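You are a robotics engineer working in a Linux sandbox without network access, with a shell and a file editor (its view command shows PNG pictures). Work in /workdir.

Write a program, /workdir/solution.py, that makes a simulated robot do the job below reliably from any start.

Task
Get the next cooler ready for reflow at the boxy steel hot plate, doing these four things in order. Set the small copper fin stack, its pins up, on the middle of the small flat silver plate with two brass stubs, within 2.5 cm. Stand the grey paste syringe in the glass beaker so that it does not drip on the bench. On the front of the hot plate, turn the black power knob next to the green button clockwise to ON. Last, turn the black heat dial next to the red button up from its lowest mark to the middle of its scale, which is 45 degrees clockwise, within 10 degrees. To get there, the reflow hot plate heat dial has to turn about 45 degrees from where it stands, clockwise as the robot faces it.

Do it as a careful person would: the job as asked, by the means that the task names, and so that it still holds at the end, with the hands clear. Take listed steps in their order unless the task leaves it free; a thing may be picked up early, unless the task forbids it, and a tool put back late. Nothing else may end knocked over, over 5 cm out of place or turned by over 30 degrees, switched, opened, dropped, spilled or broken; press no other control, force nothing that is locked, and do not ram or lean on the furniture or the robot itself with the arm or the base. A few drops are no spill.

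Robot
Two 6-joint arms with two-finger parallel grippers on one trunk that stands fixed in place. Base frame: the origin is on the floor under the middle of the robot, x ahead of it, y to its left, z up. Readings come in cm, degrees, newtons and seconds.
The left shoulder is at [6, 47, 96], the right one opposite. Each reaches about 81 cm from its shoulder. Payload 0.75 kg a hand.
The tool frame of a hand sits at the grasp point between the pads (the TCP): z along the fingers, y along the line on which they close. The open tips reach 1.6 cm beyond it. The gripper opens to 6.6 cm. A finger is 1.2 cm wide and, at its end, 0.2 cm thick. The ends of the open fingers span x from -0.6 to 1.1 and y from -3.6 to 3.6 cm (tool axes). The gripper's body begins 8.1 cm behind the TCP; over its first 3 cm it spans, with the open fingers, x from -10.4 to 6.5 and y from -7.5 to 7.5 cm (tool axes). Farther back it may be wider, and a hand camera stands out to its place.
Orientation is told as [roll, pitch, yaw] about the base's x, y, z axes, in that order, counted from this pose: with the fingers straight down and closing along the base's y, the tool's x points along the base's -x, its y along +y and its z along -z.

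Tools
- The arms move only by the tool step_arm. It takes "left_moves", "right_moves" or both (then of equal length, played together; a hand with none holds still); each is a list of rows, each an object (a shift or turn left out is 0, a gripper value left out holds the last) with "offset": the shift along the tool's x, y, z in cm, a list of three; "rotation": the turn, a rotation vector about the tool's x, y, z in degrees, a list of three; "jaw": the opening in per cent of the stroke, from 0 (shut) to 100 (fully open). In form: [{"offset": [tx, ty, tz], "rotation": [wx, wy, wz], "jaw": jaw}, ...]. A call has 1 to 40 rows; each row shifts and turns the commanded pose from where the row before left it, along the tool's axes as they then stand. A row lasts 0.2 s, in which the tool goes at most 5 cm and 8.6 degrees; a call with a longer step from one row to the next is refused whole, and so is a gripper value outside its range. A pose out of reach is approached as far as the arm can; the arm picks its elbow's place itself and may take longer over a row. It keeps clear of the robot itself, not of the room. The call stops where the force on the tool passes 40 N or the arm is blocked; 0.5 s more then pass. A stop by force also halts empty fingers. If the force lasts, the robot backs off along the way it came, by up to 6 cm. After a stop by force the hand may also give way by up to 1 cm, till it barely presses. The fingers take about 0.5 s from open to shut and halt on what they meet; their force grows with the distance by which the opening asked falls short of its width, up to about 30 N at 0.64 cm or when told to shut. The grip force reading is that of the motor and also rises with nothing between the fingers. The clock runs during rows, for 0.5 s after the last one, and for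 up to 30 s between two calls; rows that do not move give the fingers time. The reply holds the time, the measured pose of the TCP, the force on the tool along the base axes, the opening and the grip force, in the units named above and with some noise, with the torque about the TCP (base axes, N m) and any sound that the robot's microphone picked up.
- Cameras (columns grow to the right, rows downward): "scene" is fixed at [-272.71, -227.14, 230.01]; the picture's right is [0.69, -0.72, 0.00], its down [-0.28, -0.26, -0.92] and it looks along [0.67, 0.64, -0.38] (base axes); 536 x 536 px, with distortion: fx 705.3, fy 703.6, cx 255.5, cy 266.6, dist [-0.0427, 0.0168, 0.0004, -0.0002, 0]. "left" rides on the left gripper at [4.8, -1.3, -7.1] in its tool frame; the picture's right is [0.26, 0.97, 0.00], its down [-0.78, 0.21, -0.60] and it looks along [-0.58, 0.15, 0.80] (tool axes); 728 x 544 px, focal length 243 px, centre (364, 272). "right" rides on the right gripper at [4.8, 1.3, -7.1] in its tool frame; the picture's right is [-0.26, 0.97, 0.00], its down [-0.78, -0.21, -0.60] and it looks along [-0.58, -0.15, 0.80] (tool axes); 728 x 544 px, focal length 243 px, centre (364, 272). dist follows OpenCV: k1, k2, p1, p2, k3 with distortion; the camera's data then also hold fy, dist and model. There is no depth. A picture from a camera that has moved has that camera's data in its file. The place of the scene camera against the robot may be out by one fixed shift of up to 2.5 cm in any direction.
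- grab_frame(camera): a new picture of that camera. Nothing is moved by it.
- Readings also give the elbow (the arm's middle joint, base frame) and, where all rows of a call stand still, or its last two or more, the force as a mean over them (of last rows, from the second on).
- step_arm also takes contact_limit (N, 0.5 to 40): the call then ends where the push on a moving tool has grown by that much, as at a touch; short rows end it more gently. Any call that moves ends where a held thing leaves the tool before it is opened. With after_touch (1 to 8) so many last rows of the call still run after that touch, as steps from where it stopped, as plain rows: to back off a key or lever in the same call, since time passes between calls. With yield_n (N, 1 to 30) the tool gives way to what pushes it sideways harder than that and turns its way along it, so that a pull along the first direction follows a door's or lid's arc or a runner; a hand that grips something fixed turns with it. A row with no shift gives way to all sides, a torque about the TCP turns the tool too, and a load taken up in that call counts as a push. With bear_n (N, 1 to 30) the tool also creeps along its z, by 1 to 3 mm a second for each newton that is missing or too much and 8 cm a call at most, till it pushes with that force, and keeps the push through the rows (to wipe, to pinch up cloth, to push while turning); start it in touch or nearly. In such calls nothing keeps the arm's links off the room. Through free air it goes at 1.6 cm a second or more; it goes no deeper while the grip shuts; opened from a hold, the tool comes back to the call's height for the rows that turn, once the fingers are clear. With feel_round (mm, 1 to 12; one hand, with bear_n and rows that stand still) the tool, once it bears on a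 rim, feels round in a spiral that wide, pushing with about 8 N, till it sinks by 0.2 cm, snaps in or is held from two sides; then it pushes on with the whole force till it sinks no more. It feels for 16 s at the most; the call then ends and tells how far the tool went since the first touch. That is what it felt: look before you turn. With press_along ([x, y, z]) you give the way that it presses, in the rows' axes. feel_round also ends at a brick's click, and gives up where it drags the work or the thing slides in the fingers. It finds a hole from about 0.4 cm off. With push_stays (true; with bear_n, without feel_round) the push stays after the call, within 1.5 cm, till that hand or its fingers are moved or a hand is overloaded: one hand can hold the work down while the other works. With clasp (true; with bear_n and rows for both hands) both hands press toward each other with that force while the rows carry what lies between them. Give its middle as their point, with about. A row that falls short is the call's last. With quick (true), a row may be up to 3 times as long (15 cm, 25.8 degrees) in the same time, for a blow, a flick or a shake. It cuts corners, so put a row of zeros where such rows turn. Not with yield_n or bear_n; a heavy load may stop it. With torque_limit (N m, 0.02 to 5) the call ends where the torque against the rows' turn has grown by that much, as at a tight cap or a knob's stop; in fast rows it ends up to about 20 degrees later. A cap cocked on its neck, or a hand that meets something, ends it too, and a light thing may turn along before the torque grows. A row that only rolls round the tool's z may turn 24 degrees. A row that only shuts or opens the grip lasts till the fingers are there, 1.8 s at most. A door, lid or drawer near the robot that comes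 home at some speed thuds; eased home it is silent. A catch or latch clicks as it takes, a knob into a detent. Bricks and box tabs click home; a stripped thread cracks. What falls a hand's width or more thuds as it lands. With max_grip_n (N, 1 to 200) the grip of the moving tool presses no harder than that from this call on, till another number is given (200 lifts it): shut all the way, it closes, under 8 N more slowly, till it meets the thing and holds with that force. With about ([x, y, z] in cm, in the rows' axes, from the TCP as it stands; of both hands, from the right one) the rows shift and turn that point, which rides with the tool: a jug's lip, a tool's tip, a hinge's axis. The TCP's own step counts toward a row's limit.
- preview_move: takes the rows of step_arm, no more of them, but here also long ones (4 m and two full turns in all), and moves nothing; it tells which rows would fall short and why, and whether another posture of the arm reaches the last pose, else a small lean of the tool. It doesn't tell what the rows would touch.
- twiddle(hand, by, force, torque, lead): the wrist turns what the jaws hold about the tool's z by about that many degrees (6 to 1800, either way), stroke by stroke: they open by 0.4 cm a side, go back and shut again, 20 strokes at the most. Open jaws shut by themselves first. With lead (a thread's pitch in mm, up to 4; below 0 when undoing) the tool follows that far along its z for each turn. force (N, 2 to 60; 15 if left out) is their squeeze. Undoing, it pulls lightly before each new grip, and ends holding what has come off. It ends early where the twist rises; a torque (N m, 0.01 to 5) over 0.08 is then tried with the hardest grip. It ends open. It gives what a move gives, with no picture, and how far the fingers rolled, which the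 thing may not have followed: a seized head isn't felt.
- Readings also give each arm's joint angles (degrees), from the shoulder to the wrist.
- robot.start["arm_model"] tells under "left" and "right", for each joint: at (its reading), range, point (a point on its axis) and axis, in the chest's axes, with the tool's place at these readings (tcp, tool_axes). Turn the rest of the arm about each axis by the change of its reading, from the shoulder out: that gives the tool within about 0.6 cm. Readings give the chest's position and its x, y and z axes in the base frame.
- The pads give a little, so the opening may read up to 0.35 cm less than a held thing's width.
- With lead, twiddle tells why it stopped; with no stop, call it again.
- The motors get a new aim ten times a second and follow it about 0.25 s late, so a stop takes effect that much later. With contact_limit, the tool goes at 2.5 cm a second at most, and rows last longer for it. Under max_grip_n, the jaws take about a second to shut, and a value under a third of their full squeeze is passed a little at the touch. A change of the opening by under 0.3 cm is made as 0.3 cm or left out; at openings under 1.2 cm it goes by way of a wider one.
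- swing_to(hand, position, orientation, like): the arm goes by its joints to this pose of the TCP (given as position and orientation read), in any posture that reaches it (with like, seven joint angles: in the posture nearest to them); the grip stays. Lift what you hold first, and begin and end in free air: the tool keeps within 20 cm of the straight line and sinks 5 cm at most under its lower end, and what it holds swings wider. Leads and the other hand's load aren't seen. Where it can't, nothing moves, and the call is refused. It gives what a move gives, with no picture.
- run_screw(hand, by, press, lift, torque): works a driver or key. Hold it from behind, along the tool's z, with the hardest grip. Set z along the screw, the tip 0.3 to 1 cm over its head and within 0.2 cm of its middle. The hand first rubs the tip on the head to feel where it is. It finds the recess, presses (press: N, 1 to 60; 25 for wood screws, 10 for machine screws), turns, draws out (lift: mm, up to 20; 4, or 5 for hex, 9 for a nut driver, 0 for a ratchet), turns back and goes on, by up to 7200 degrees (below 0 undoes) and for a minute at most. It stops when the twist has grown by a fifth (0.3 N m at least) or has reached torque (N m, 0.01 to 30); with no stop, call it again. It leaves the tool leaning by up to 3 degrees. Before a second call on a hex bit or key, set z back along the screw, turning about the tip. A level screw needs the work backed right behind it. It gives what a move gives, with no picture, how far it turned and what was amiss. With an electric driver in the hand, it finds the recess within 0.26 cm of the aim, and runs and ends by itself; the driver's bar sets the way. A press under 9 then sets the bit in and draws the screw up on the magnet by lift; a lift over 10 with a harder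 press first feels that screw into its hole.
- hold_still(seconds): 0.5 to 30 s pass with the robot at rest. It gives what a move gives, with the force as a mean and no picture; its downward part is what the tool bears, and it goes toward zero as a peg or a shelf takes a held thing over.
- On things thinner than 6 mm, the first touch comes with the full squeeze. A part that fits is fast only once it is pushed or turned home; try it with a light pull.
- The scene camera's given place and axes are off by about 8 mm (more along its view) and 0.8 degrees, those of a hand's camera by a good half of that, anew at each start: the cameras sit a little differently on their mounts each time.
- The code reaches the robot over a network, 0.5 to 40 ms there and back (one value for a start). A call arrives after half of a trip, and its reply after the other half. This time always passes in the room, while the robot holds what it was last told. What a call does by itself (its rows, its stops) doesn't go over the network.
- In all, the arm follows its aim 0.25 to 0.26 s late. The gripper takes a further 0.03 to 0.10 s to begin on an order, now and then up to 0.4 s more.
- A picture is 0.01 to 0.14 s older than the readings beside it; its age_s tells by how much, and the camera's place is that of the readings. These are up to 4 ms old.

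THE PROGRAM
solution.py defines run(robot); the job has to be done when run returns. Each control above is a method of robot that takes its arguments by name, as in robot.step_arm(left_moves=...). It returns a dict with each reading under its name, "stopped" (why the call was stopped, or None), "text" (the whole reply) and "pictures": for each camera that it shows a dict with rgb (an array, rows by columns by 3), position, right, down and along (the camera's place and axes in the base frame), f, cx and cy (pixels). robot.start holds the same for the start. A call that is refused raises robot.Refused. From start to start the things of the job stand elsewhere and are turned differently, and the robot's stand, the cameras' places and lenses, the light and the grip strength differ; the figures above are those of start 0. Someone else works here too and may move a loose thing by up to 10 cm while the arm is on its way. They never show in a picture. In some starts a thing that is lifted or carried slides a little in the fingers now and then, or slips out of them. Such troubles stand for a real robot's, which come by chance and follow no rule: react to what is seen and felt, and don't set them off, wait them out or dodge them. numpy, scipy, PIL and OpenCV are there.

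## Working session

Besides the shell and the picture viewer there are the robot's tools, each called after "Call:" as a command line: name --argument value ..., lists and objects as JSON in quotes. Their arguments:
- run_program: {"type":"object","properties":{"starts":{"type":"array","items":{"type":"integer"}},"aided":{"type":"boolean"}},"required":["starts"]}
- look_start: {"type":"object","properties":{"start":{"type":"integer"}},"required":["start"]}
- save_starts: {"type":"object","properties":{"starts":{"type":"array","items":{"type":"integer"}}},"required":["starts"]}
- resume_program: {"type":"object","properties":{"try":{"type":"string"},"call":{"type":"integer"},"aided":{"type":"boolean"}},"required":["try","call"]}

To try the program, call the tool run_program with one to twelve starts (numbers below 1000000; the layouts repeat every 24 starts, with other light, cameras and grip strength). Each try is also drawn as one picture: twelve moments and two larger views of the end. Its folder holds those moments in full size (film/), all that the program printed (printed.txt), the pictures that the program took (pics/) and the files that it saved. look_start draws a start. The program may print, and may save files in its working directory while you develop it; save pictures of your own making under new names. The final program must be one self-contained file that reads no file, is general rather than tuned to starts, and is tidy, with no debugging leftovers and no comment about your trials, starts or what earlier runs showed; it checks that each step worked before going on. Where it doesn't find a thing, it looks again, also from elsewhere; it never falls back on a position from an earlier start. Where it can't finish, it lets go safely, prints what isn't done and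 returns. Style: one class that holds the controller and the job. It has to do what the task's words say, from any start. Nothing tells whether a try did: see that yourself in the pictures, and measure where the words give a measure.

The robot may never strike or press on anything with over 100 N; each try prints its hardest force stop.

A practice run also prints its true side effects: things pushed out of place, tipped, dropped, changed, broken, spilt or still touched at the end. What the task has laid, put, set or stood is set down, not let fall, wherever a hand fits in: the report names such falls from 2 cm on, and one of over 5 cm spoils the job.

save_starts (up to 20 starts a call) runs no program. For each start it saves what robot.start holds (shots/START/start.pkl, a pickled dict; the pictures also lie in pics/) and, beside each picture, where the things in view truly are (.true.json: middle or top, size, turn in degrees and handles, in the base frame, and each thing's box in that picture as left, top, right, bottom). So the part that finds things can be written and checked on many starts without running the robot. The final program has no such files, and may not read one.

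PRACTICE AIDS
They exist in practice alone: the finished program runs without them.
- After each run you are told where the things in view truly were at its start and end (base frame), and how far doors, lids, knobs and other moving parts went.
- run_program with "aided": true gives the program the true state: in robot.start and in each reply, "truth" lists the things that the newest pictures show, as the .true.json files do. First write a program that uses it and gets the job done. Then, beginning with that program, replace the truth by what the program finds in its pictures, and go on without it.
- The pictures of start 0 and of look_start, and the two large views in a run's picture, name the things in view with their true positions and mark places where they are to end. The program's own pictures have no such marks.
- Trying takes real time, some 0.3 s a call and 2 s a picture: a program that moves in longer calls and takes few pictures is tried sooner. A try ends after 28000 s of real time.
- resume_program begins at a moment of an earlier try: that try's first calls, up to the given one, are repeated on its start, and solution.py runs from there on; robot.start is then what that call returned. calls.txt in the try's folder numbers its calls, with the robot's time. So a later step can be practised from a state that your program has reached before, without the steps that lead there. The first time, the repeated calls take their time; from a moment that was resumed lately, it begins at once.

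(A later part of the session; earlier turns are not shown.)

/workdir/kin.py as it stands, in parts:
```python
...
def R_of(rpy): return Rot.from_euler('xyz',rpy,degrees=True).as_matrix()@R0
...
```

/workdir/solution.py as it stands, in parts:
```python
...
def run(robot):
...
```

View /workdir/tmp/a.png

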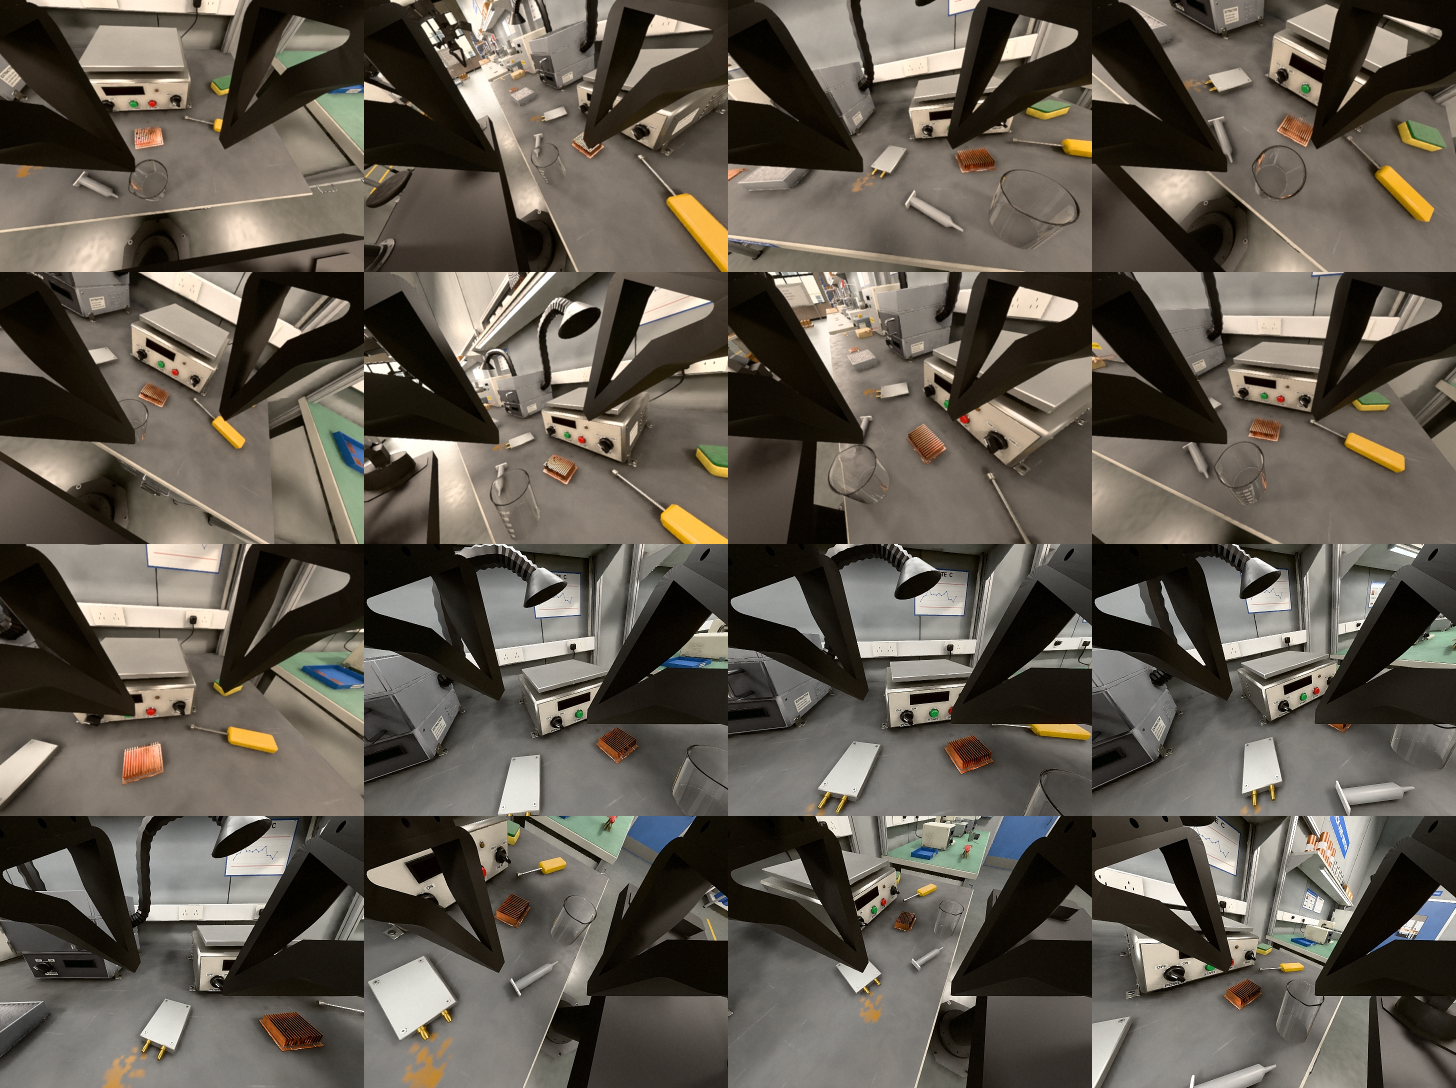

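```bash
cd /workdir; cat > sfm.py <<'E'
import pickle,sys,numpy as np,cv2
from kin import *
from scipy import ndimage as ni, sparse as sp
from scipy.sparse.linalg import spsolve
np.set_printoptions(precision=2,suppress=True,linewidth=170)
def cam(p): 
    R=np.array([p['right'],p['down'],p['along']]).T; u,_,v=np.linalg.svd(R); return np.array(p['position'],float),u@v
def skew(v):
    S=np.zeros(v.shape[:-1]+(3,3));S[...,0,1]=-v[...,2];S[...,0,2]=v[...,1];S[...,1,0]=v[...,2];S[...,1,2]=-v[...,0];S[...,2,0]=-v[...,1];S[...,2,1]=v[...,0];return S
def sfm(run):
    D=pickle.load(open(f'runs/{run}/log.pkl','rb'));L=D['log'];n=len(L)
    f=243.1;c0=np.array([363.5,271.5])
    mask={}
    for h in('left','right'):
        g=np.array([l['pic']['rgb'].mean(2) for l in L if l['h']==h])
        if len(g): mask[h]=(~ni.binary_dilation(np.percentile(g,70,axis=0)<65,iterations=6)).astype(np.uint8)*255
    sift=cv2.SIFT_create(contrastThreshold=0.012,enable_precise_upscale=True);K=[];De=[]
    for l in L:
        g=cv2.cvtColor(l['pic']['rgb'],cv2.COLOR_RGB2GRAY)
        k,d=sift.detectAndCompute(g,mask[l['h']]);K.append(np.array([x.pt for x in k]));De.append(np.sqrt(d/d.sum(1,keepdims=True)))
    C0=np.array([cam(l['pic'])[0] for l in L]);Q0=np.array([cam(l['pic'])[1] for l in L])
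    N=[np.c_[(k-c0)/f,np.ones(len(k))] for k in K]
    M={}
    for i in range(n):
        for j in range(i):
            S=De[i]@De[j].T;a=S.argmax(1);b=S.argmax(0);ii=np.nonzero(b[a]==np.arange(len(a)))[0]
            s2=np.partition(S[ii],-2,axis=1)[:,-2];s1=S[ii,a[ii]]
            ii=ii[np.sqrt(np.maximum(2-2*s1,0))<0.8*np.sqrt(2-2*s2)]
            if len(ii)>=8: M[i,j]=(ii,a[ii])
    C=C0.copy();Q=Q0.copy()
    for stage,(tol) in enumerate([None,3.0,1.5]):
        par={}
        def find(a):
            while par.setdefault(a,a)!=a: par[a]=par[par[a]];a=par[a]
            return a
        for (i,j),(a,b) in M.items():
            ra=N[i][a]@Q[i].T;rb=N[j][b]@Q[j].T;t=C[i]-C[j];nn=np.cross(t,ra);nn/=np.linalg.norm(nn,axis=1)[:,None]
            e=np.abs((nn*rb).sum(1))*f
            g=e<(tol or 45)
            if tol is None:
                if g.sum()<15: continue
                E,m=cv2.findEssentialMat(N[i][a[g],:2],N[j][b[g],:2],np.eye(3),cv2.RANSAC,0.999,1.0/f)
                if m is None or m.sum()<14: continue
                g[np.nonzero(g)[0][m.ravel()==0]]=False
            elif g.mean()<0.3: continue
            for u,v in zip(a[g],b[g]): par[find((i,u))]=find((j,v))
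        tr={}
        for k in list(par): tr.setdefault(find(k),[]).append(k)
        obs=[];X=[]
        for t in tr.values():
            cs=[k[0] for k in t]; t=[k for k in t if cs.count(k[0])==1]
            if len(t)<3: continue
            d=np.array([Q[i]@N[i][u] for i,u in t]);d/=np.linalg.norm(d,axis=1)[:,None];o=C[[k[0] for k in t]]
            P=np.eye(3)-d[:,:,None]*d[:,None,:]
            if np.linalg.eigvalsh(P.mean(0))[0]<0.004: continue
            x=np.linalg.solve(P.sum(0),np.einsum('nij,nj->i',P,o))
            if ((x-o)*d).sum(1).min()<9 or np.linalg.norm(x-o[0])>200: continue
            obs+=[(i,len(X),*N[i][u][:2]) for i,u in t];X.append(x)
        obs=np.array(obs);X=np.array(X);ci=obs[:,0].astype(int);pi=obs[:,1].astype(int);m=len(X)
        for it in range(25):
            sc=max(0.6,(15 if stage==0 else 2)*0.8**it)
            Y=np.einsum('nji,nj->ni',Q[ci],X[pi]-C[ci]);z=np.maximum(Y[:,2],2)
            r=(Y[:,:2]/z[:,None]-obs[:,2:])*f;e=np.linalg.norm(r,axis=1);w=1/np.sqrt(1+(e/sc)**2)/0.5
            Jp=np.zeros((len(r),2,3));Jp[:,0,0]=Jp[:,1,1]=f/z;Jp[:,:,2]=-Y[:,:2]*f/z[:,None]**2;Jp*=w[:,None,None]
            JX=Jp@Q[ci].transpose(0,2,1);JR=Jp@skew(Y)
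            Jc=np.concatenate([-JX,JR],2);rw=r*w[:,None]
            U=np.zeros((n,6,6));np.add.at(U,ci,Jc.transpose(0,2,1)@Jc);V=np.zeros((m,3,3))+np.eye(3)*1e-3;np.add.at(V,pi,JX.transpose(0,2,1)@JX)
            gc=np.zeros((n,6));np.add.at(gc,ci,np.einsum('nki,nk->ni',Jc,rw));gx=np.zeros((m,3));np.add.at(gx,pi,np.einsum('nki,nk->ni',JX,rw))
            pw=np.array([1,1,1,1/.07**2,1/.07**2,1/.07**2]);U+=np.diag(pw)
            gc+=pw*np.c_[C-C0,Rot.from_matrix(Q0.transpose(0,2,1)@Q).as_rotvec()]
            W=Jc.transpose(0,2,1)@JX
            rr=(ci[:,None,None]*6+np.arange(6)[None,:,None]+np.zeros((1,1,3),int)).ravel();cc=(pi[:,None,None]*3+np.arange(3)[None,None,:]+np.zeros((1,6,1),int)).ravel()
            Wm=sp.csr_matrix((W.ravel(),(rr,cc)),shape=(6*n,3*m));Vi=sp.block_diag(list(np.linalg.inv(V)),format='csr')
            S=(sp.block_diag(list(U))-Wm@Vi@Wm.T).toarray();dc=-np.linalg.solve(S,gc.ravel()-Wm@(Vi@gx.ravel()))
            dx=-(Vi@(gx.ravel()+Wm.T@dc));dc=dc.reshape(n,6)
            C+=dc[:,:3];Q=Q@Rot.from_rotvec(dc[:,3:]).as_matrix();X+=dx.reshape(m,3)
        cnt=np.bincount(ci[e<1.5],minlength=n)
        print(stage,m,len(obs),'med',np.median(e),'min cnt',np.sort(cnt)[:8])
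    pickle.dump(dict(C=C,Q=Q,X=X,cnt=cnt,obs=obs[e<1.5]),open(f'runs/{run}/sfm.pkl','wb'))
if __name__=='__main__':
    for r in sys.argv[1:]: sfm(r)
E
time python sfm.py 004_start5 004_start7 004_start13
```

```text
0 1520 10008 med 0.5201201591333116 min cnt [ 5 11 18 29 30 39 40 46]
1 1798 11948 med 0.5981443928177179 min cnt [ 5 20 42 45 48 51 51 52]
2 1624 10990 med 0.5164420649754475 min cnt [ 0 22 37 38 42 43 53 55]
0 1617 11150 med 0.5208948760103533 min cnt [ 0 25 50 51 51 51 52 54]
1 1863 12718 med 0.5950871255966805 min cnt [ 0 43 50 52 57 62 64 66]
2 1738 11997 med 0.4852323523641125 min cnt [ 0 34 48 53 54 63 64 66]
0 2090 14213 med 0.6226945984720464 min cnt [13 25 51 65 66 77 77 77]
1 2410 16211 med 0.6689014463959925 min cnt [ 20  32  67  74  82  88  90 100]
2 2133 14523 med 0.5390928193179423 min cnt [22 27 56 66 67 76 81 84]
real	9m33.921s
user	10m57.028s
sys	0m16.592s
```

```bash
cd /workdir; cat > ana.py <<'E'
from sfm import *
from scipy.optimize import least_squares
def load(run):
    D=pickle.load(open(f'runs/{run}/log.pkl','rb'));S=pickle.load(open(f'runs/{run}/sfm.pkl','rb'));return D,S
def ortho(D,S,o,u,v,nu,nv,res,sel=None,minc=0.35):
    U,V=np.meshgrid(np.arange(nu)*res,np.arange(nv)*res);P=np.array(o)+U[...,None]*np.array(u)+V[...,None]*np.array(v);nrm=np.cross(u,v)
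    ims=[]
    for i,l in enumerate(D['log']):
        if S['cnt'][i]<40 or (sel is not None and i not in sel): continue
        Y=(P-S['C'][i])@S['Q'][i];x=(Y[...,0]/Y[...,2]*243.1+363.5).astype('f4');y=(Y[...,1]/Y[...,2]*243.1+271.5).astype('f4')
        im=cv2.remap(l['pic']['rgb'],x,y,cv2.INTER_CUBIC).astype('f4');m=cv2.remap(D['mask'][l['h']],x,y,0)>0
        d=P-S['C'][i];m&=(Y[...,2]>1)&(abs(d@nrm)/np.linalg.norm(d,axis=2)>minc);im[~m]=np.nan;ims.append(im)
    return np.nan_to_num(np.nanmedian(ims,0)).astype('u1')
def masks(D):
    D['mask']={}
    for h in('left','right'):
        g=np.array([l['pic']['rgb'].mean(2) for l in D['log'] if l['h']==h])
        D['mask'][h]=(~ni.binary_dilation(np.percentile(g,70,axis=0)<65,iterations=4)).astype(np.uint8)*255
E
python - <<'E'
from ana import *
for run in['004_start5','004_start7','004_start13']:
    D,S=load(run);X=S['X'];T={t['name']:t for t in D['start']['truth']};k=T['reflow hot plate power switch']['pivot']
    good=np.bincount(S['obs'][:,1].astype(int),minlength=len(X))>=5
    def plane(sel,ax):
        P=X[sel&good];o=[i for i in range(3) if i!=ax];A=np.c_[P[:,o]-P[:,o].mean(0),np.ones(len(P))]
        c=least_squares(lambda c:A@c-P[:,ax],[0,0,np.median(P[:,ax])],loss='cauchy',f_scale=.1).x
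        print(' ',len(P),P.mean(0),np.degrees(c[:2]),c[2],np.median(abs(A@c-P[:,ax])))
    print(run,k)
    plane(abs(X[:,2]-85)<1.5,2);plane((abs(X[:,0]-k[0])<1.5)&(abs(X[:,1]-k[1]+10)<14)&(X[:,2]>86),0)
    if run=='004_start5':
      for i,l in enumerate(D['log']):
        if i%3: continue
        C0,Q0=cam(l['pic']);h=l['h'];p=np.array(l['read'][h+'_position']);R=R_of(l['read'][h+'_orientation'])
        dR=S['Q'][i]@Q0.T
        print(h,S['cnt'][i],'cam',S['C'][i]-C0,'tcp',S['C'][i]+dR@(p-C0)-p,'rot',np.degrees(Rot.from_matrix(dR).as_rotvec()),'tool',R.T@np.degrees(Rot.from_matrix(dR).as_rotvec()),q6(l['read'],h))
E
```

```text
004_start5 [57.9, 4.8, 89.8]
  239 [52.43 -1.24 84.96] [-0.09 -0.57] 84.49677108696721 0.501571106116117
  119 [57.68 -5.75 90.15] [0.21 1.87] 57.77226647245326 0.18208776221635503
right 132 cam [-0.34  0.08 -0.32] tcp [-0.21 -0.24 -0.22] rot [-1.81 -1.09 -1.16] tool [ 1.78 -0.74  1.44] [ 48.5  20.3  52.3   5.8 114.3  40.2]
right 128 cam [ 0.11  0.28 -0.25] tcp [ 0.23 -0.06 -0.26] rot [-1.87 -0.68 -1.4 ] tool [1.96 0.54 1.33] [ 42.6  31.7  30.7   0.6 115.2   6.6]
right 117 cam [ 0.54 -0.19  0.16] tcp [ 0.6  -0.4   0.15] rot [-1.91 -0.45 -0.51] tool [ 1.93  0.53 -0.35] [31.2  5.7 74.7 -5.  75.4  2.7]
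right 145 cam [ 0.23 -0.08 -0.19] tcp [ 0.28 -0.36 -0.35] rot [-2.36 -0.13 -0.46] tool [1.87 1.52 0.13] [ 30.   10.8  78.7  11.1  76.7 -15.5]
right 154 cam [-0.53  0.26 -0.55] tcp [-0.31 -0.01 -0.49] rot [-1.61 -1.53 -0.76] tool [2.04 0.33 1.12] [ 57.7  34.5  44.3  -3.3 111.9   6.3]
right 165 cam [-0.21  0.05 -0.2 ] tcp [-0.1  -0.2  -0.19] rot [-1.78 -0.8  -0.53] tool [ 2.01 -0.1   0.19] [47.8 -0.8 87.9  6.7 79.9 23.9]
right 136 cam [-0.39 -0.25 -0.32] tcp [-0.21 -0.51 -0.26] rot [-1.84 -1.31 -0.26] tool [2.2  0.13 0.58] [51.1  8.2 84.4  0.1 96.2 12.5]
right 288 cam [-0.23  0.54  0.24] tcp [-0.24  0.56  0.25] rot [-0.8  -0.69  0.44] tool [ 0.52  0.09 -1.02] [ 61.7   0.7  94.4 -17.7  48.5  19.6]
right 145 cam [-0.05  0.38 -0.24] tcp [ 0.11  0.08 -0.46] rot [-2.47 -0.59 -0.97] tool [1.28 2.19 0.97] [ 37.1  22.8  57.3  11.7  95.3 -39.2]
right 102 cam [0.29 0.2  0.13] tcp [ 0.46 -0.08 -0.01] rot [-2.14 -0.79 -0.94] tool [1.23 2.12 0.29] [ 34.6  12.4  64.   -1.8  88.2 -46.3]
right 194 cam [-0.31  0.3  -0.28] tcp [-0.16  0.1  -0.17] rot [-1.08 -1.21 -0.8 ] tool [ 1.59 -0.54  0.67] [ 61.6  27.1  48.4  -7.3 101.8  33.3]
right 190 cam [-0.05  0.17  0.27] tcp [0.02 0.17 0.46] rot [-0.5  -1.3   0.21] tool [ 0.19 -1.32 -0.47] [ 62.8  13.3  67.5 -32.6  81.7  66.4]
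left 84 cam [ 0.29 -0.13  0.29] tcp [0.34 0.12 0.2 ] rot [1.02 0.33 1.47] tool [-1.19  1.15 -0.75] [ 54.5   3.9  84.2 -21.7  66.7  20. ]
left 81 cam [ 0.24  0.09 -0.08] tcp [ 0.25  0.41 -0.07] rot [ 1.67 -0.12  1.28] tool [-1.48  1.21 -0.89] [ 51.4   5.7  86.2 -17.7  91.1  16.2]
left 77 cam [ 0.52 -0.18 -0.05] tcp [ 0.5   0.15 -0.25] rot [1.63 1.14 1.75] tool [-0.41  2.21 -1.4 ] [ 35.4  27.5  42.7  -4.3  96.3 -18.1]
left 55 cam [ 0.22 -0.04  0.28] tcp [ 0.21  0.1  -0.07] rot [1.55 1.95 0.81] tool [ 0.21  2.31 -1.21] [ 25.8   6.6  76.2  22.9  65.8 -37.7]
left 69 cam [0.52 0.06 0.31] tcp [0.5  0.31 0.27] rot [1.02 0.29 1.37] tool [-1.46  0.67 -0.65] [ 57.1   7.4  88.1 -27.2  68.2  49.2]
left 53 cam [ 0.52  0.07 -0.25] tcp [ 0.41  0.42 -0.35] rot [2.14 0.92 1.01] tool [-1.89  0.95 -1.4 ] [46.7 15.1 64.4 13.  95.2 39.7]
left 82 cam [-0.31 -0.07 -0.33] tcp [-0.22  0.15 -0.41] rot [ 1.23 -0.16  1.1 ] tool [-0.13  1.51 -0.67] [ 49.1   6.8  89.3 -18.1  76.5 -35.5]
left 56 cam [-0.41 -0.42  0.05] tcp [-0.35 -0.14 -0.13] rot [2.16 0.16 1.  ] tool [-0.25  1.84 -1.49] [ 51.1  21.9  60.3  12.9 104.2 -25.7]
left 59 cam [-0.22 -0.44  0.17] tcp [-0.24 -0.34 -0.1 ] rot [1.46 1.15 0.33] tool [-0.    1.79 -0.6 ] [ 53.5   3.9  96.8  14.1  42.8 -15.2]
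left 86 cam [-0.12 -0.54 -0.16] tcp [ 0.   -0.27 -0.21] rot [ 1.19 -0.23  1.64] tool [-0.56  1.54 -1.22] [ 57.   35.1  44.4 -18.4  96.  -17.7]
left 63 cam [ 0.42 -0.    0.26] tcp [0.39 0.25 0.28] rot [0.97 0.01 1.39] tool [-1.44 -0.34 -0.82] [ 71.2  12.9  81.4 -23.2  71.8  84.2]
left 128 cam [ 0.16 -0.65 -0.03] tcp [ 0.25 -0.33 -0.06] rot [ 1.25 -0.18  1.8 ] tool [-1.17  1.32 -1.32] [ 60.5  39.   38.1 -19.1  98.3   7.7]
004_start7 [62.9, 9.8, 89.8]
  271 [55.29  4.45 84.68] [-0.79 -0.16] 84.15669989005029 0.427439903342858
  103 [62.91  0.98 89.38] [-0.06  2.06] 63.04681769847471 0.17162210267921552
004_start13 [57.9, 4.8, 89.8]
  192 [54.74 -0.52 85.39] [-1.02 -0.29] 85.4013987663287 0.4440679267686889
  129 [57.29 -4.6  90.58] [0.63 0.14] 57.37012881800572 0.21672862336971832
```

```bash
cd /workdir; cat >> ana.py <<'E'
MOUNT={'left':(np.array([4.8,-1.265,-7.08]),np.array([[0.256,-0.776,-0.577],[0.967,0.206,0.153],[0,-0.597,0.803]])),
 'right':(np.array([4.8,1.265,-7.08]),np.array([[-0.256,-0.776,-0.577],[0.967,-0.206,-0.153],[0,-0.597,0.803]]))}
for h in MOUNT:
    u,_,v=np.linalg.svd(MOUNT[h][1]);MOUNT[h]=(MOUNT[h][0],u@v)
def RV(v): return Rot.from_rotvec(np.radians(v)).as_matrix()
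def frames(h,q):
    s=SG[h];A0=Rz(s*q[0]);A=A0@Ry(q[1]);B=A@Ry(q[2]);B2=B@Rz(s*q[3]);B3=B2@Ry(q[4]);R=B3@Rz(s*q[5])
    e=SH[h]+A@[5.96,0,30];w=e+B@[0,0,30]
    return np.array([s*A0[:,2],A[:,1],B[:,1],s*B[:,2],B2[:,1],s*R[:,2]]),np.array([SH[h],SH[h],e,w,w,w]),R
def grav(h,q):
    ax,pt,R=frames(h,q)
    ms=[(1,pt[1]*.3+pt[2]*.7,.79),(2,pt[2]*.65+pt[3]*.35,.32),(3,pt[2]*.15+pt[3]*.85,.41),(4,pt[3]+R[:,2]*4.7,.115),(5,pt[3]+R@[-2.6,0,10.2],.6)]
    t=np.zeros(6)
    for j in range(6):
        for k,c,m in ms:
            if k>=j: t[j]+=ax[j]@np.cross((c-pt[j])/100,[0,0,-9.81*m])
    return t
E
cat > fit1.py <<'E'
from ana import *
import sys
for run in['004_start5','004_start7','004_start13']:
    D,S=load(run);L=D['log'];idx=[i for i in range(len(L)) if S['cnt'][i]>45]
    Qs={};G={};E={}
    for i in idx:
        h=L[i]['h'];C0,Q0=cam(L[i]['pic']);R=Q0@MOUNT[h][1].T;Qs[i]=ik(h,C0-R@MOUNT[h][0],R);G[i]=grav(h,Qs[i]);E[i]=ik(h,*L[i]['cmd'])-Qs[i]
    for mode in range(4):
        def res(x,full=False):
            out=[];W=RV(x[3:6]);mid=np.array([50,0,90.])
            for i in idx:
                h=L[i]['h'];a=x[7:37] if h=='left' else x[37:67]
                dq=a[:6]+(mode>0)*a[12:18]*G[i]+(mode>1)*a[18:24]*np.tanh(G[i]/.1)+(mode>2)*a[24:30]*E[i]
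                p,R=fk(h,Qs[i]+dq);C=p+R@(MOUNT[h][0]+a[6:9]);Q=R@MOUNT[h][1]@RV(a[9:12])
                Cs=W@(S['C'][i]-mid)*(1+x[6])+mid+x[:3];Q1=W@S['Q'][i]
                out.append(np.r_[Cs-C,np.degrees(Rot.from_matrix(Q1@Q.T).as_rotvec())])
            if full: return np.array(out)
            return np.r_[(np.array(out)/[.1,.1,.1,.15,.15,.15]).ravel(),x[:6]/2,x[7:]/np.tile([3]*6+[.5]*3+[.6]*3+[2]*6+[1]*12,2)]
        x=least_squares(res,np.zeros(67),loss='soft_l1',max_nfev=15).x;r=res(x,True)
        print(run,mode,'rms',np.sqrt((r**2).mean(0)),'world',x[:7])
        if mode in(1,3):
            for a in(x[7:37],x[37:67]): print('    off',a[:6],'mount',a[6:12],'sag',a[12:18],'\n       play',a[18:24],'E',a[24:])
E
time python fit1.py
```

```text
004_start5 0 rms [0.04 0.03 0.06 0.06 0.07 0.04] world [ 0.18  0.49  0.09  0.64 -0.6   0.32 -0.03]
004_start5 1 rms [0.04 0.03 0.05 0.06 0.07 0.04] world [ 0.17  0.52  0.07  0.65 -0.58  0.34 -0.03]
    off [ 0.09  0.41  0.71 -1.57  0.99  1.49] mount [-0.81 -0.15  0.27  0.04  0.3   0.18] sag [ 0.   -0.   -0.12  0.17  0.1   0.16] 
       play [ 0. -0. -0. -0. -0.  0.] E [-0.  0. -0.  0.  0.  0.]
    off [ 1.27  0.66 -0.42 -2.24 -0.98  1.3 ] mount [-0.35 -0.26  0.69  0.29 -0.01  0.08] sag [ 0.   -0.01  0.1   0.09 -0.09  0.3 ] 
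       play [0. 0. 0. 0. 0. 0.] E [0. 0. 0. 0. 0. 0.]
004_start5 2 rms [0.04 0.03 0.05 0.06 0.07 0.04] world [ 0.17  0.52  0.07  0.65 -0.58  0.33 -0.03]
004_start5 3 rms [0.04 0.03 0.05 0.05 0.07 0.04] world [ 0.16  0.53  0.06  0.66 -0.56  0.34 -0.03]
    off [ 0.09  0.34  0.95 -1.53  0.93  1.51] mount [-0.82 -0.15  0.27  0.02  0.28  0.16] sag [-0.    0.   -0.19  0.08  0.18 -0.  ] 
       play [-0.    0.04  0.1   0.04  0.05  0.02] E [ 0.05 -0.01  0.05  0.14  0.05 -0.  ]
    off [ 1.27  0.61 -0.37 -2.23 -1.03  1.29] mount [-0.35 -0.27  0.69  0.29 -0.    0.08] sag [ 0.   -0.01  0.11  0.07 -0.21  0.01] 
       play [ 0.    0.07 -0.04  0.02  0.07  0.04] E [ 0.06  0.01  0.02  0.03 -0.02  0.03]
004_start7 0 rms [0.06 0.05 0.07 0.06 0.07 0.06] world [ 0.27 -0.11  0.7  -0.34 -1.76 -0.49 -0.02]
004_start7 1 rms [0.06 0.06 0.07 0.17 0.07 0.08] world [ 0.24 -0.05  0.53 -0.3  -1.59 -0.48 -0.02]
    off [ 1.11  0.92 -0.2  -2.92  0.09  1.13] mount [ 0.08 -0.04  0.33 -0.06  0.91 -0.58] sag [ 0.   -0.01 -0.16  0.08  0.08  0.02] 
       play [ 0. -0.  0. -0. -0. -0.] E [ 0.  0. -0. -0.  0.  0.]
    off [ 1.58  0.9  -0.07 -5.17  0.    1.8 ] mount [-0.09  0.42  0.11  0.42 -0.84  1.41] sag [ 0.   -0.04 -0.13  0.29 -0.03  0.  ] 
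       play [0. 0. 0. 0. 0. 0.] E [0. 0. 0. 0. 0. 0.]
004_start7 2 rms [0.06 0.06 0.07 0.07 0.07 0.06] world [ 0.26 -0.09  0.57 -0.34 -1.66 -0.48 -0.02]
004_start7 3 rms [0.06 0.05 0.06 0.06 0.06 0.06] world [ 0.32 -0.12  0.65 -0.34 -1.76 -0.5  -0.02]
    off [ 1.14  0.88 -1.89 -2.98  0.2   2.1 ] mount [ 0.05  0.05  0.32 -0.15  0.35  0.19] sag [-0.   -0.    0.3   0.16 -0.34 -0.03] 
       play [ 0.    0.07 -0.1  -0.   -0.01 -0.05] E [ 0.11 -0.01 -0.02  0.12 -0.03  0.1 ]
    off [ 1.48  0.55 -1.59 -4.98  0.14  3.69] mount [-0.07  0.25  0.06  0.07  0.34 -0.27] sag [-0.   -0.    0.32  0.15 -0.37  0.01] 
       play [-0.    0.06 -0.12  0.05  0.05  0.06] E [ 0.02 -0.02 -0.01  0.08  0.02  0.04]
004_start13 0 rms [0.03 0.04 0.05 0.06 0.06 0.05] world [ 0.65 -0.3   0.36 -0.06 -0.73  0.17 -0.01]
004_start13 1 rms [0.03 0.04 0.05 0.06 0.06 0.04] world [ 0.64 -0.3   0.33 -0.06 -0.71  0.18 -0.01]
    off [ 1.05  0.01 -0.52 -2.05 -0.94 -0.59] mount [-0.1   0.24  0.43  0.21  0.19  0.14] sag [-0.    0.01  0.05  0.03 -0.07 -0.61] 
       play [-0.  0. -0.  0. -0. -0.] E [ 0. -0.  0.  0. -0. -0.]
    off [-0.67 -0.3   0.16  0.9   0.59 -2.16] mount [-0.54 -0.21  0.5   0.07  0.16  0.04] sag [ 0.   -0.01 -0.1   0.28  0.06  0.79] 
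       play [0. 0. 0. 0. 0. 0.] E [0. 0. 0. 0. 0. 0.]
004_start13 2 rms [0.03 0.04 0.05 0.06 0.06 0.04] world [ 0.64 -0.3   0.33 -0.07 -0.71  0.18 -0.01]
004_start13 3 rms [0.03 0.04 0.05 0.05 0.06 0.04] world [ 0.64 -0.32  0.33 -0.07 -0.71  0.16 -0.01]
    off [ 1.05  0.03 -0.35 -2.05 -0.95 -0.6 ] mount [-0.1   0.24  0.43  0.22  0.19  0.14] sag [ 0.    0.01  0.02 -0.02  0.08 -0.04] 
       play [-0.    0.   -0.04  0.01 -0.07 -0.07] E [ 0.06  0.    0.03 -0.03  0.05 -0.01]
    off [-0.67 -0.27  0.19  0.92  0.51 -2.14] mount [-0.54 -0.21  0.5   0.05  0.16  0.04] sag [-0.   -0.01 -0.11  0.26 -0.11  0.01] 
       play [-0.   -0.03  0.02  0.02  0.14  0.12] E [ 0.02  0.   -0.04  0.07 -0.01 -0.  ]
real	3m18.108s
user	3m32.810s
sys	0m0.440s
```

```bash
cd /workdir; cat > fit2.py <<'E'
from ana import *
def fkv(h,q):
    s=SG[h];E=lambda a,v:Rot.from_euler(a,v[:,None] if v.ndim==1 else v,degrees=True).as_matrix()
    A=E('ZY',np.c_[s*q[:,0],q[:,1]]);B=A@E('y',q[:,2]);R=B@E('ZYZ',np.c_[s*q[:,3],q[:,4],s*q[:,5]])
    return SH[h]+A@[5.96,0,30]+B@[0,0,30]+R[:,:,2]*19.97,R
for run in['004_start5','004_start7','004_start13']:
    D,S=load(run);L=D['log'];I={h:[i for i in range(len(L)) if L[i]['h']==h] for h in SH};Qs={}
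    for h in SH:
        Qs[h]=[]
        for i in I[h]:
            C0,Q0=cam(L[i]['pic']);R=Q0@MOUNT[h][1].T;Qs[h].append(ik(h,C0-R@MOUNT[h][0],R))
        Qs[h]=np.array(Qs[h])
    def poses(x):
        C=np.zeros((len(L),3));Q=np.zeros((len(L),3,3))
        for h,a in(('left',x[7:19]),('right',x[19:31])):
            p,R=fkv(h,Qs[h]+a[:6]);C[I[h]]=p+R@(MOUNT[h][0]+a[6:9]);Q[I[h]]=R@MOUNT[h][1]@RV(a[9:12])
        return C,Q
    mid=np.array([50,0,90.]);g=S['cnt']>45
    def res(x):
        C,Q=poses(x);W=RV(x[3:6]);Cs=(S['C']-mid)@W.T*(1+x[6])+mid+x[:3]
        return np.r_[((Cs-C)[g]/.05).ravel(),(np.degrees(Rot.from_matrix(W@S['Q']@Q.transpose(0,2,1)).as_rotvec())[g]/.06).ravel(),x[7:]/np.tile([2]*6+[.4]*3+[.4]*3,2)]
    x=least_squares(res,np.zeros(31),loss='soft_l1').x;print(run,x[:7],'\n',x[7:19],'\n',x[19:])
    W=RV(x[3:6]);S['C']=(S['C']-mid)@W.T*(1+x[6])+mid+x[:3];S['X']=(S['X']-mid)@W.T*(1+x[6])+mid+x[:3];S['Q']=W@S['Q'];S['cal']=x[7:]
    pickle.dump(S,open(f'runs/{run}/sfm2.pkl','wb'))
    X=S['X'];T={t['name']:t for t in D['start']['truth']};k=np.array(T['reflow hot plate power switch']['pivot'])
    good=np.bincount(S['obs'][:,1].astype(int),minlength=len(X))>=5
    def plane(sel,ax):
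        P=X[sel&good];o=[i for i in range(3) if i!=ax];A=np.c_[P[:,o]-P[:,o].mean(0),np.ones(len(P))]
        c=least_squares(lambda c:A@c-P[:,ax],[0,0,np.median(P[:,ax])],loss='cauchy',f_scale=.05).x
        print(' ',len(P),P.mean(0),np.degrees(c[:2]),c[2],np.median(abs(A@c-P[:,ax])))
    plane(abs(X[:,2]-85)<.5,2);plane((abs(X[:,0]-k[0])<1.5)&(abs(X[:,1]-k[1]+10)<14)&(X[:,2]>86),0)
    if run.endswith('13'):
        masks(D)
        cv2.imwrite('tmp/a.png',ortho(D,S,k+[0,6,12],[0,-1,0],[0,0,-1],1320,720,.025)[:,:,::-1])
        cv2.imwrite('tmp/b.png',ortho(D,S,[115,75,85],[0,-1,0],[-1,0,0],1400,950,.1)[:,:,::-1])
E
time python fit2.py
```

```text
bash:  1301 Killed                     python fit2.py

real	0m31.958s
user	0m12.678s
sys	0m21.885s
```

View /workdir/tmp/a.png

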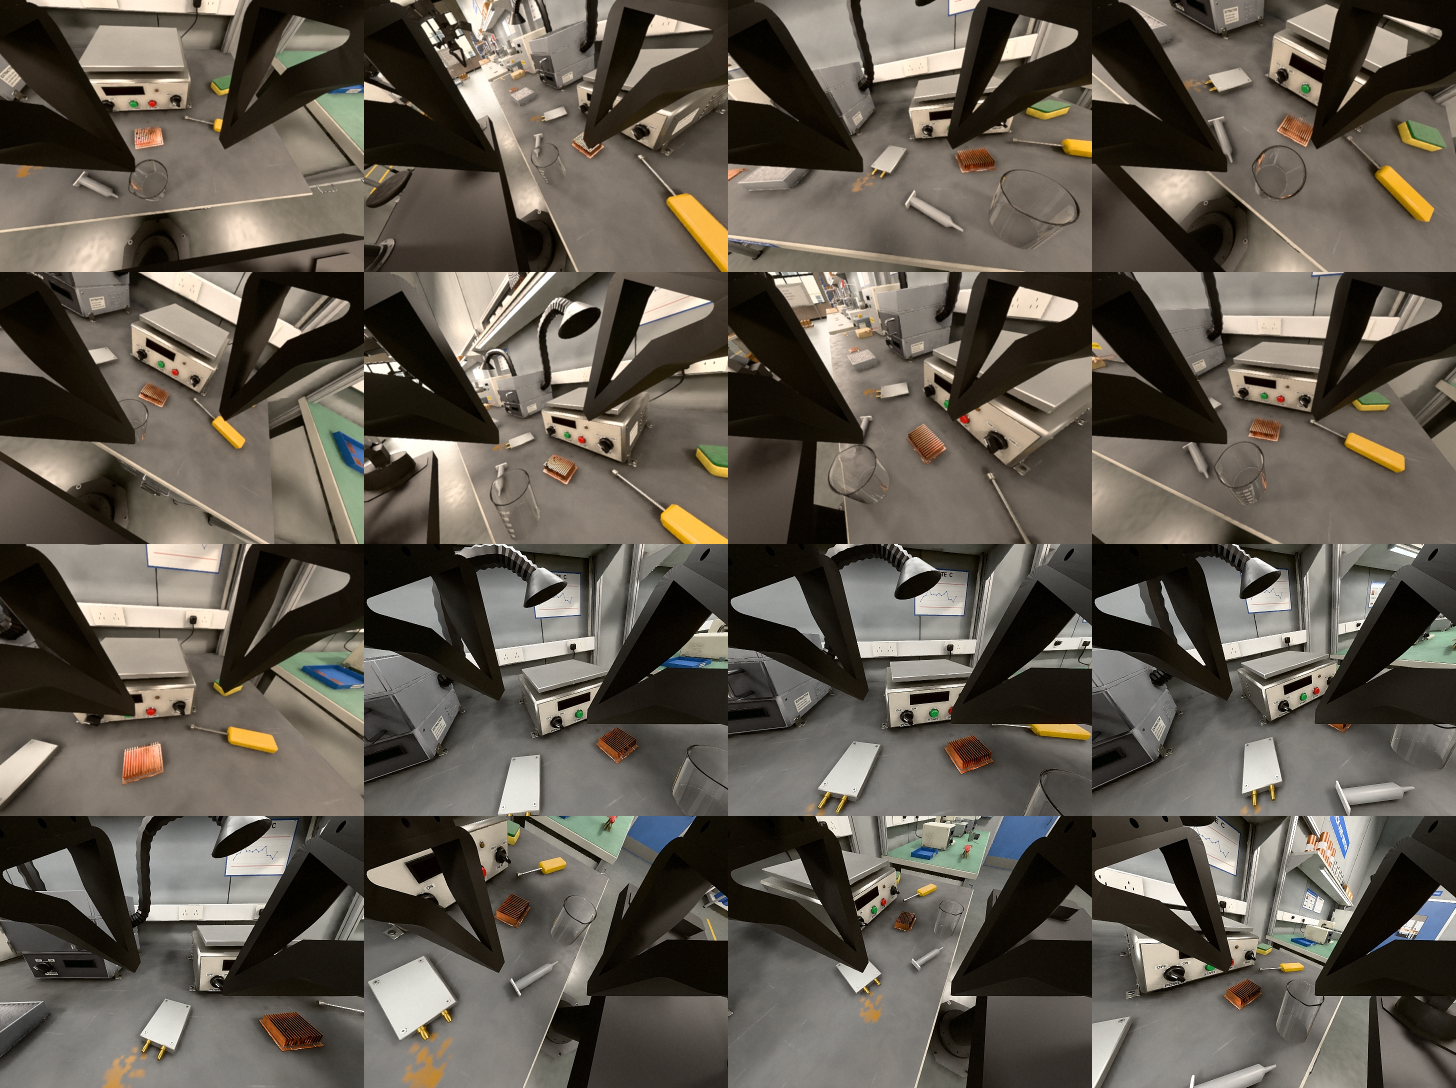

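View /workdir/tmp/b.png

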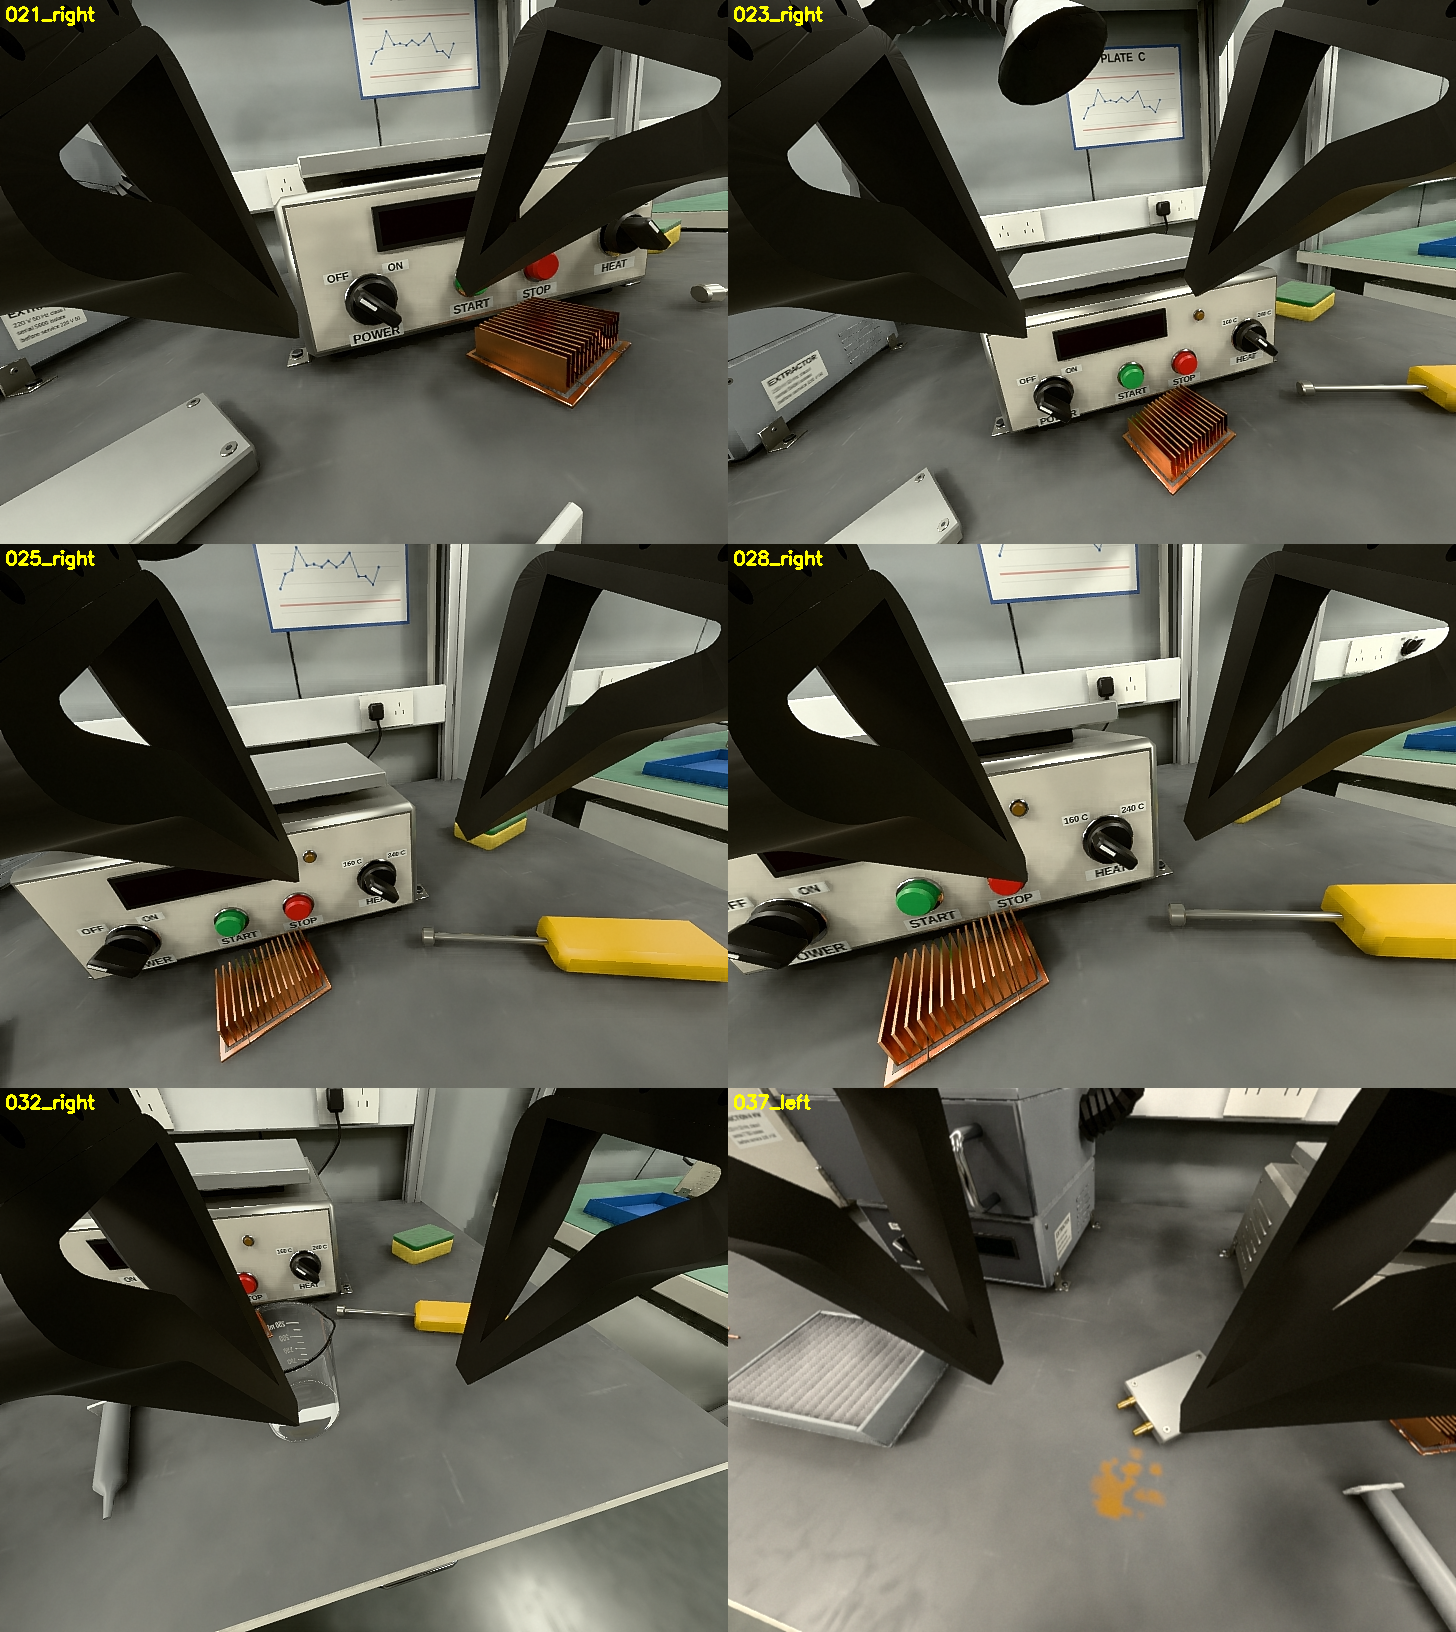

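```bash
cd /workdir; python - <<'E'
s=open('ana.py').read()
s=s.replace("im=cv2.remap(l['pic']['rgb'],x,y,cv2.INTER_CUBIC).astype('f4');","im=np.maximum(cv2.remap(l['pic']['rgb'],x,y,cv2.INTER_CUBIC),1);")
s=s.replace("im[~m]=np.nan;ims.append(im)","im[~m]=0;ims.append(im)")
s=s.replace("return np.nan_to_num(np.nanmedian(ims,0)).astype('u1')","ims=np.array(ims);ims.sort(0);z=(ims==0).sum(0,dtype='i2');return np.take_along_axis(ims,np.minimum((z+len(ims))//2,len(ims)-1)[None],0)[0]")
open('ana.py','w').write(s)
E
rm tmp/a.png tmp/b.png; time python fit2.py
```

```text
004_start5 [ 0.2   0.48  0.11  0.64 -0.64  0.33 -0.03] 
 [ 0.11  0.42  0.22 -1.58  1.    1.47 -0.82 -0.15  0.26  0.06  0.33  0.17] 
 [ 1.25  0.58 -0.01 -2.27 -1.03  1.29 -0.33 -0.27  0.68  0.31 -0.02  0.06]
  119 [51.17  2.26 84.84] [ 0.19 -0.11] 84.73743506915166 0.09228433646852352
  128 [57.73 -5.29 90.31] [-0.24  1.6 ] 57.79606286708216 0.18466039987243477
004_start7 [ 0.31 -0.06  0.72 -0.32 -1.78 -0.49 -0.02] 
 [ 1.12  0.84 -0.94 -3.02  0.18  2.    0.07  0.04  0.32 -0.09  0.4   0.14] 
 [ 1.5   0.62 -0.64 -4.99  0.04  3.23 -0.08  0.32  0.04  0.17  0.02  0.07]
  155 [54.79  9.61 84.92] [-0.28 -0.18] 84.81391000827273 0.10013989210381169
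  113 [62.96  1.06 90.19] [ 0.19 -0.17] 63.116840197281334 0.17461041342943417
004_start13 [ 0.66 -0.3   0.37 -0.04 -0.75  0.17 -0.01] 
 [ 1.07  0.07 -0.39 -2.08 -0.92 -0.6  -0.1   0.24  0.44  0.22  0.2   0.15] 
 [-0.66 -0.4  -0.2   0.91  0.52 -2.16 -0.53 -0.22  0.49  0.14  0.13  0.03]
  56 [57.67  6.96 85.14] [0.   0.07] 85.17570808147936 0.12984697873002915
  134 [57.84 -4.43 90.94] [ 0.49 -0.73] 57.98072794973364 0.23541894153007803
real	0m40.624s
user	0m31.054s
sys	0m13.854s
```

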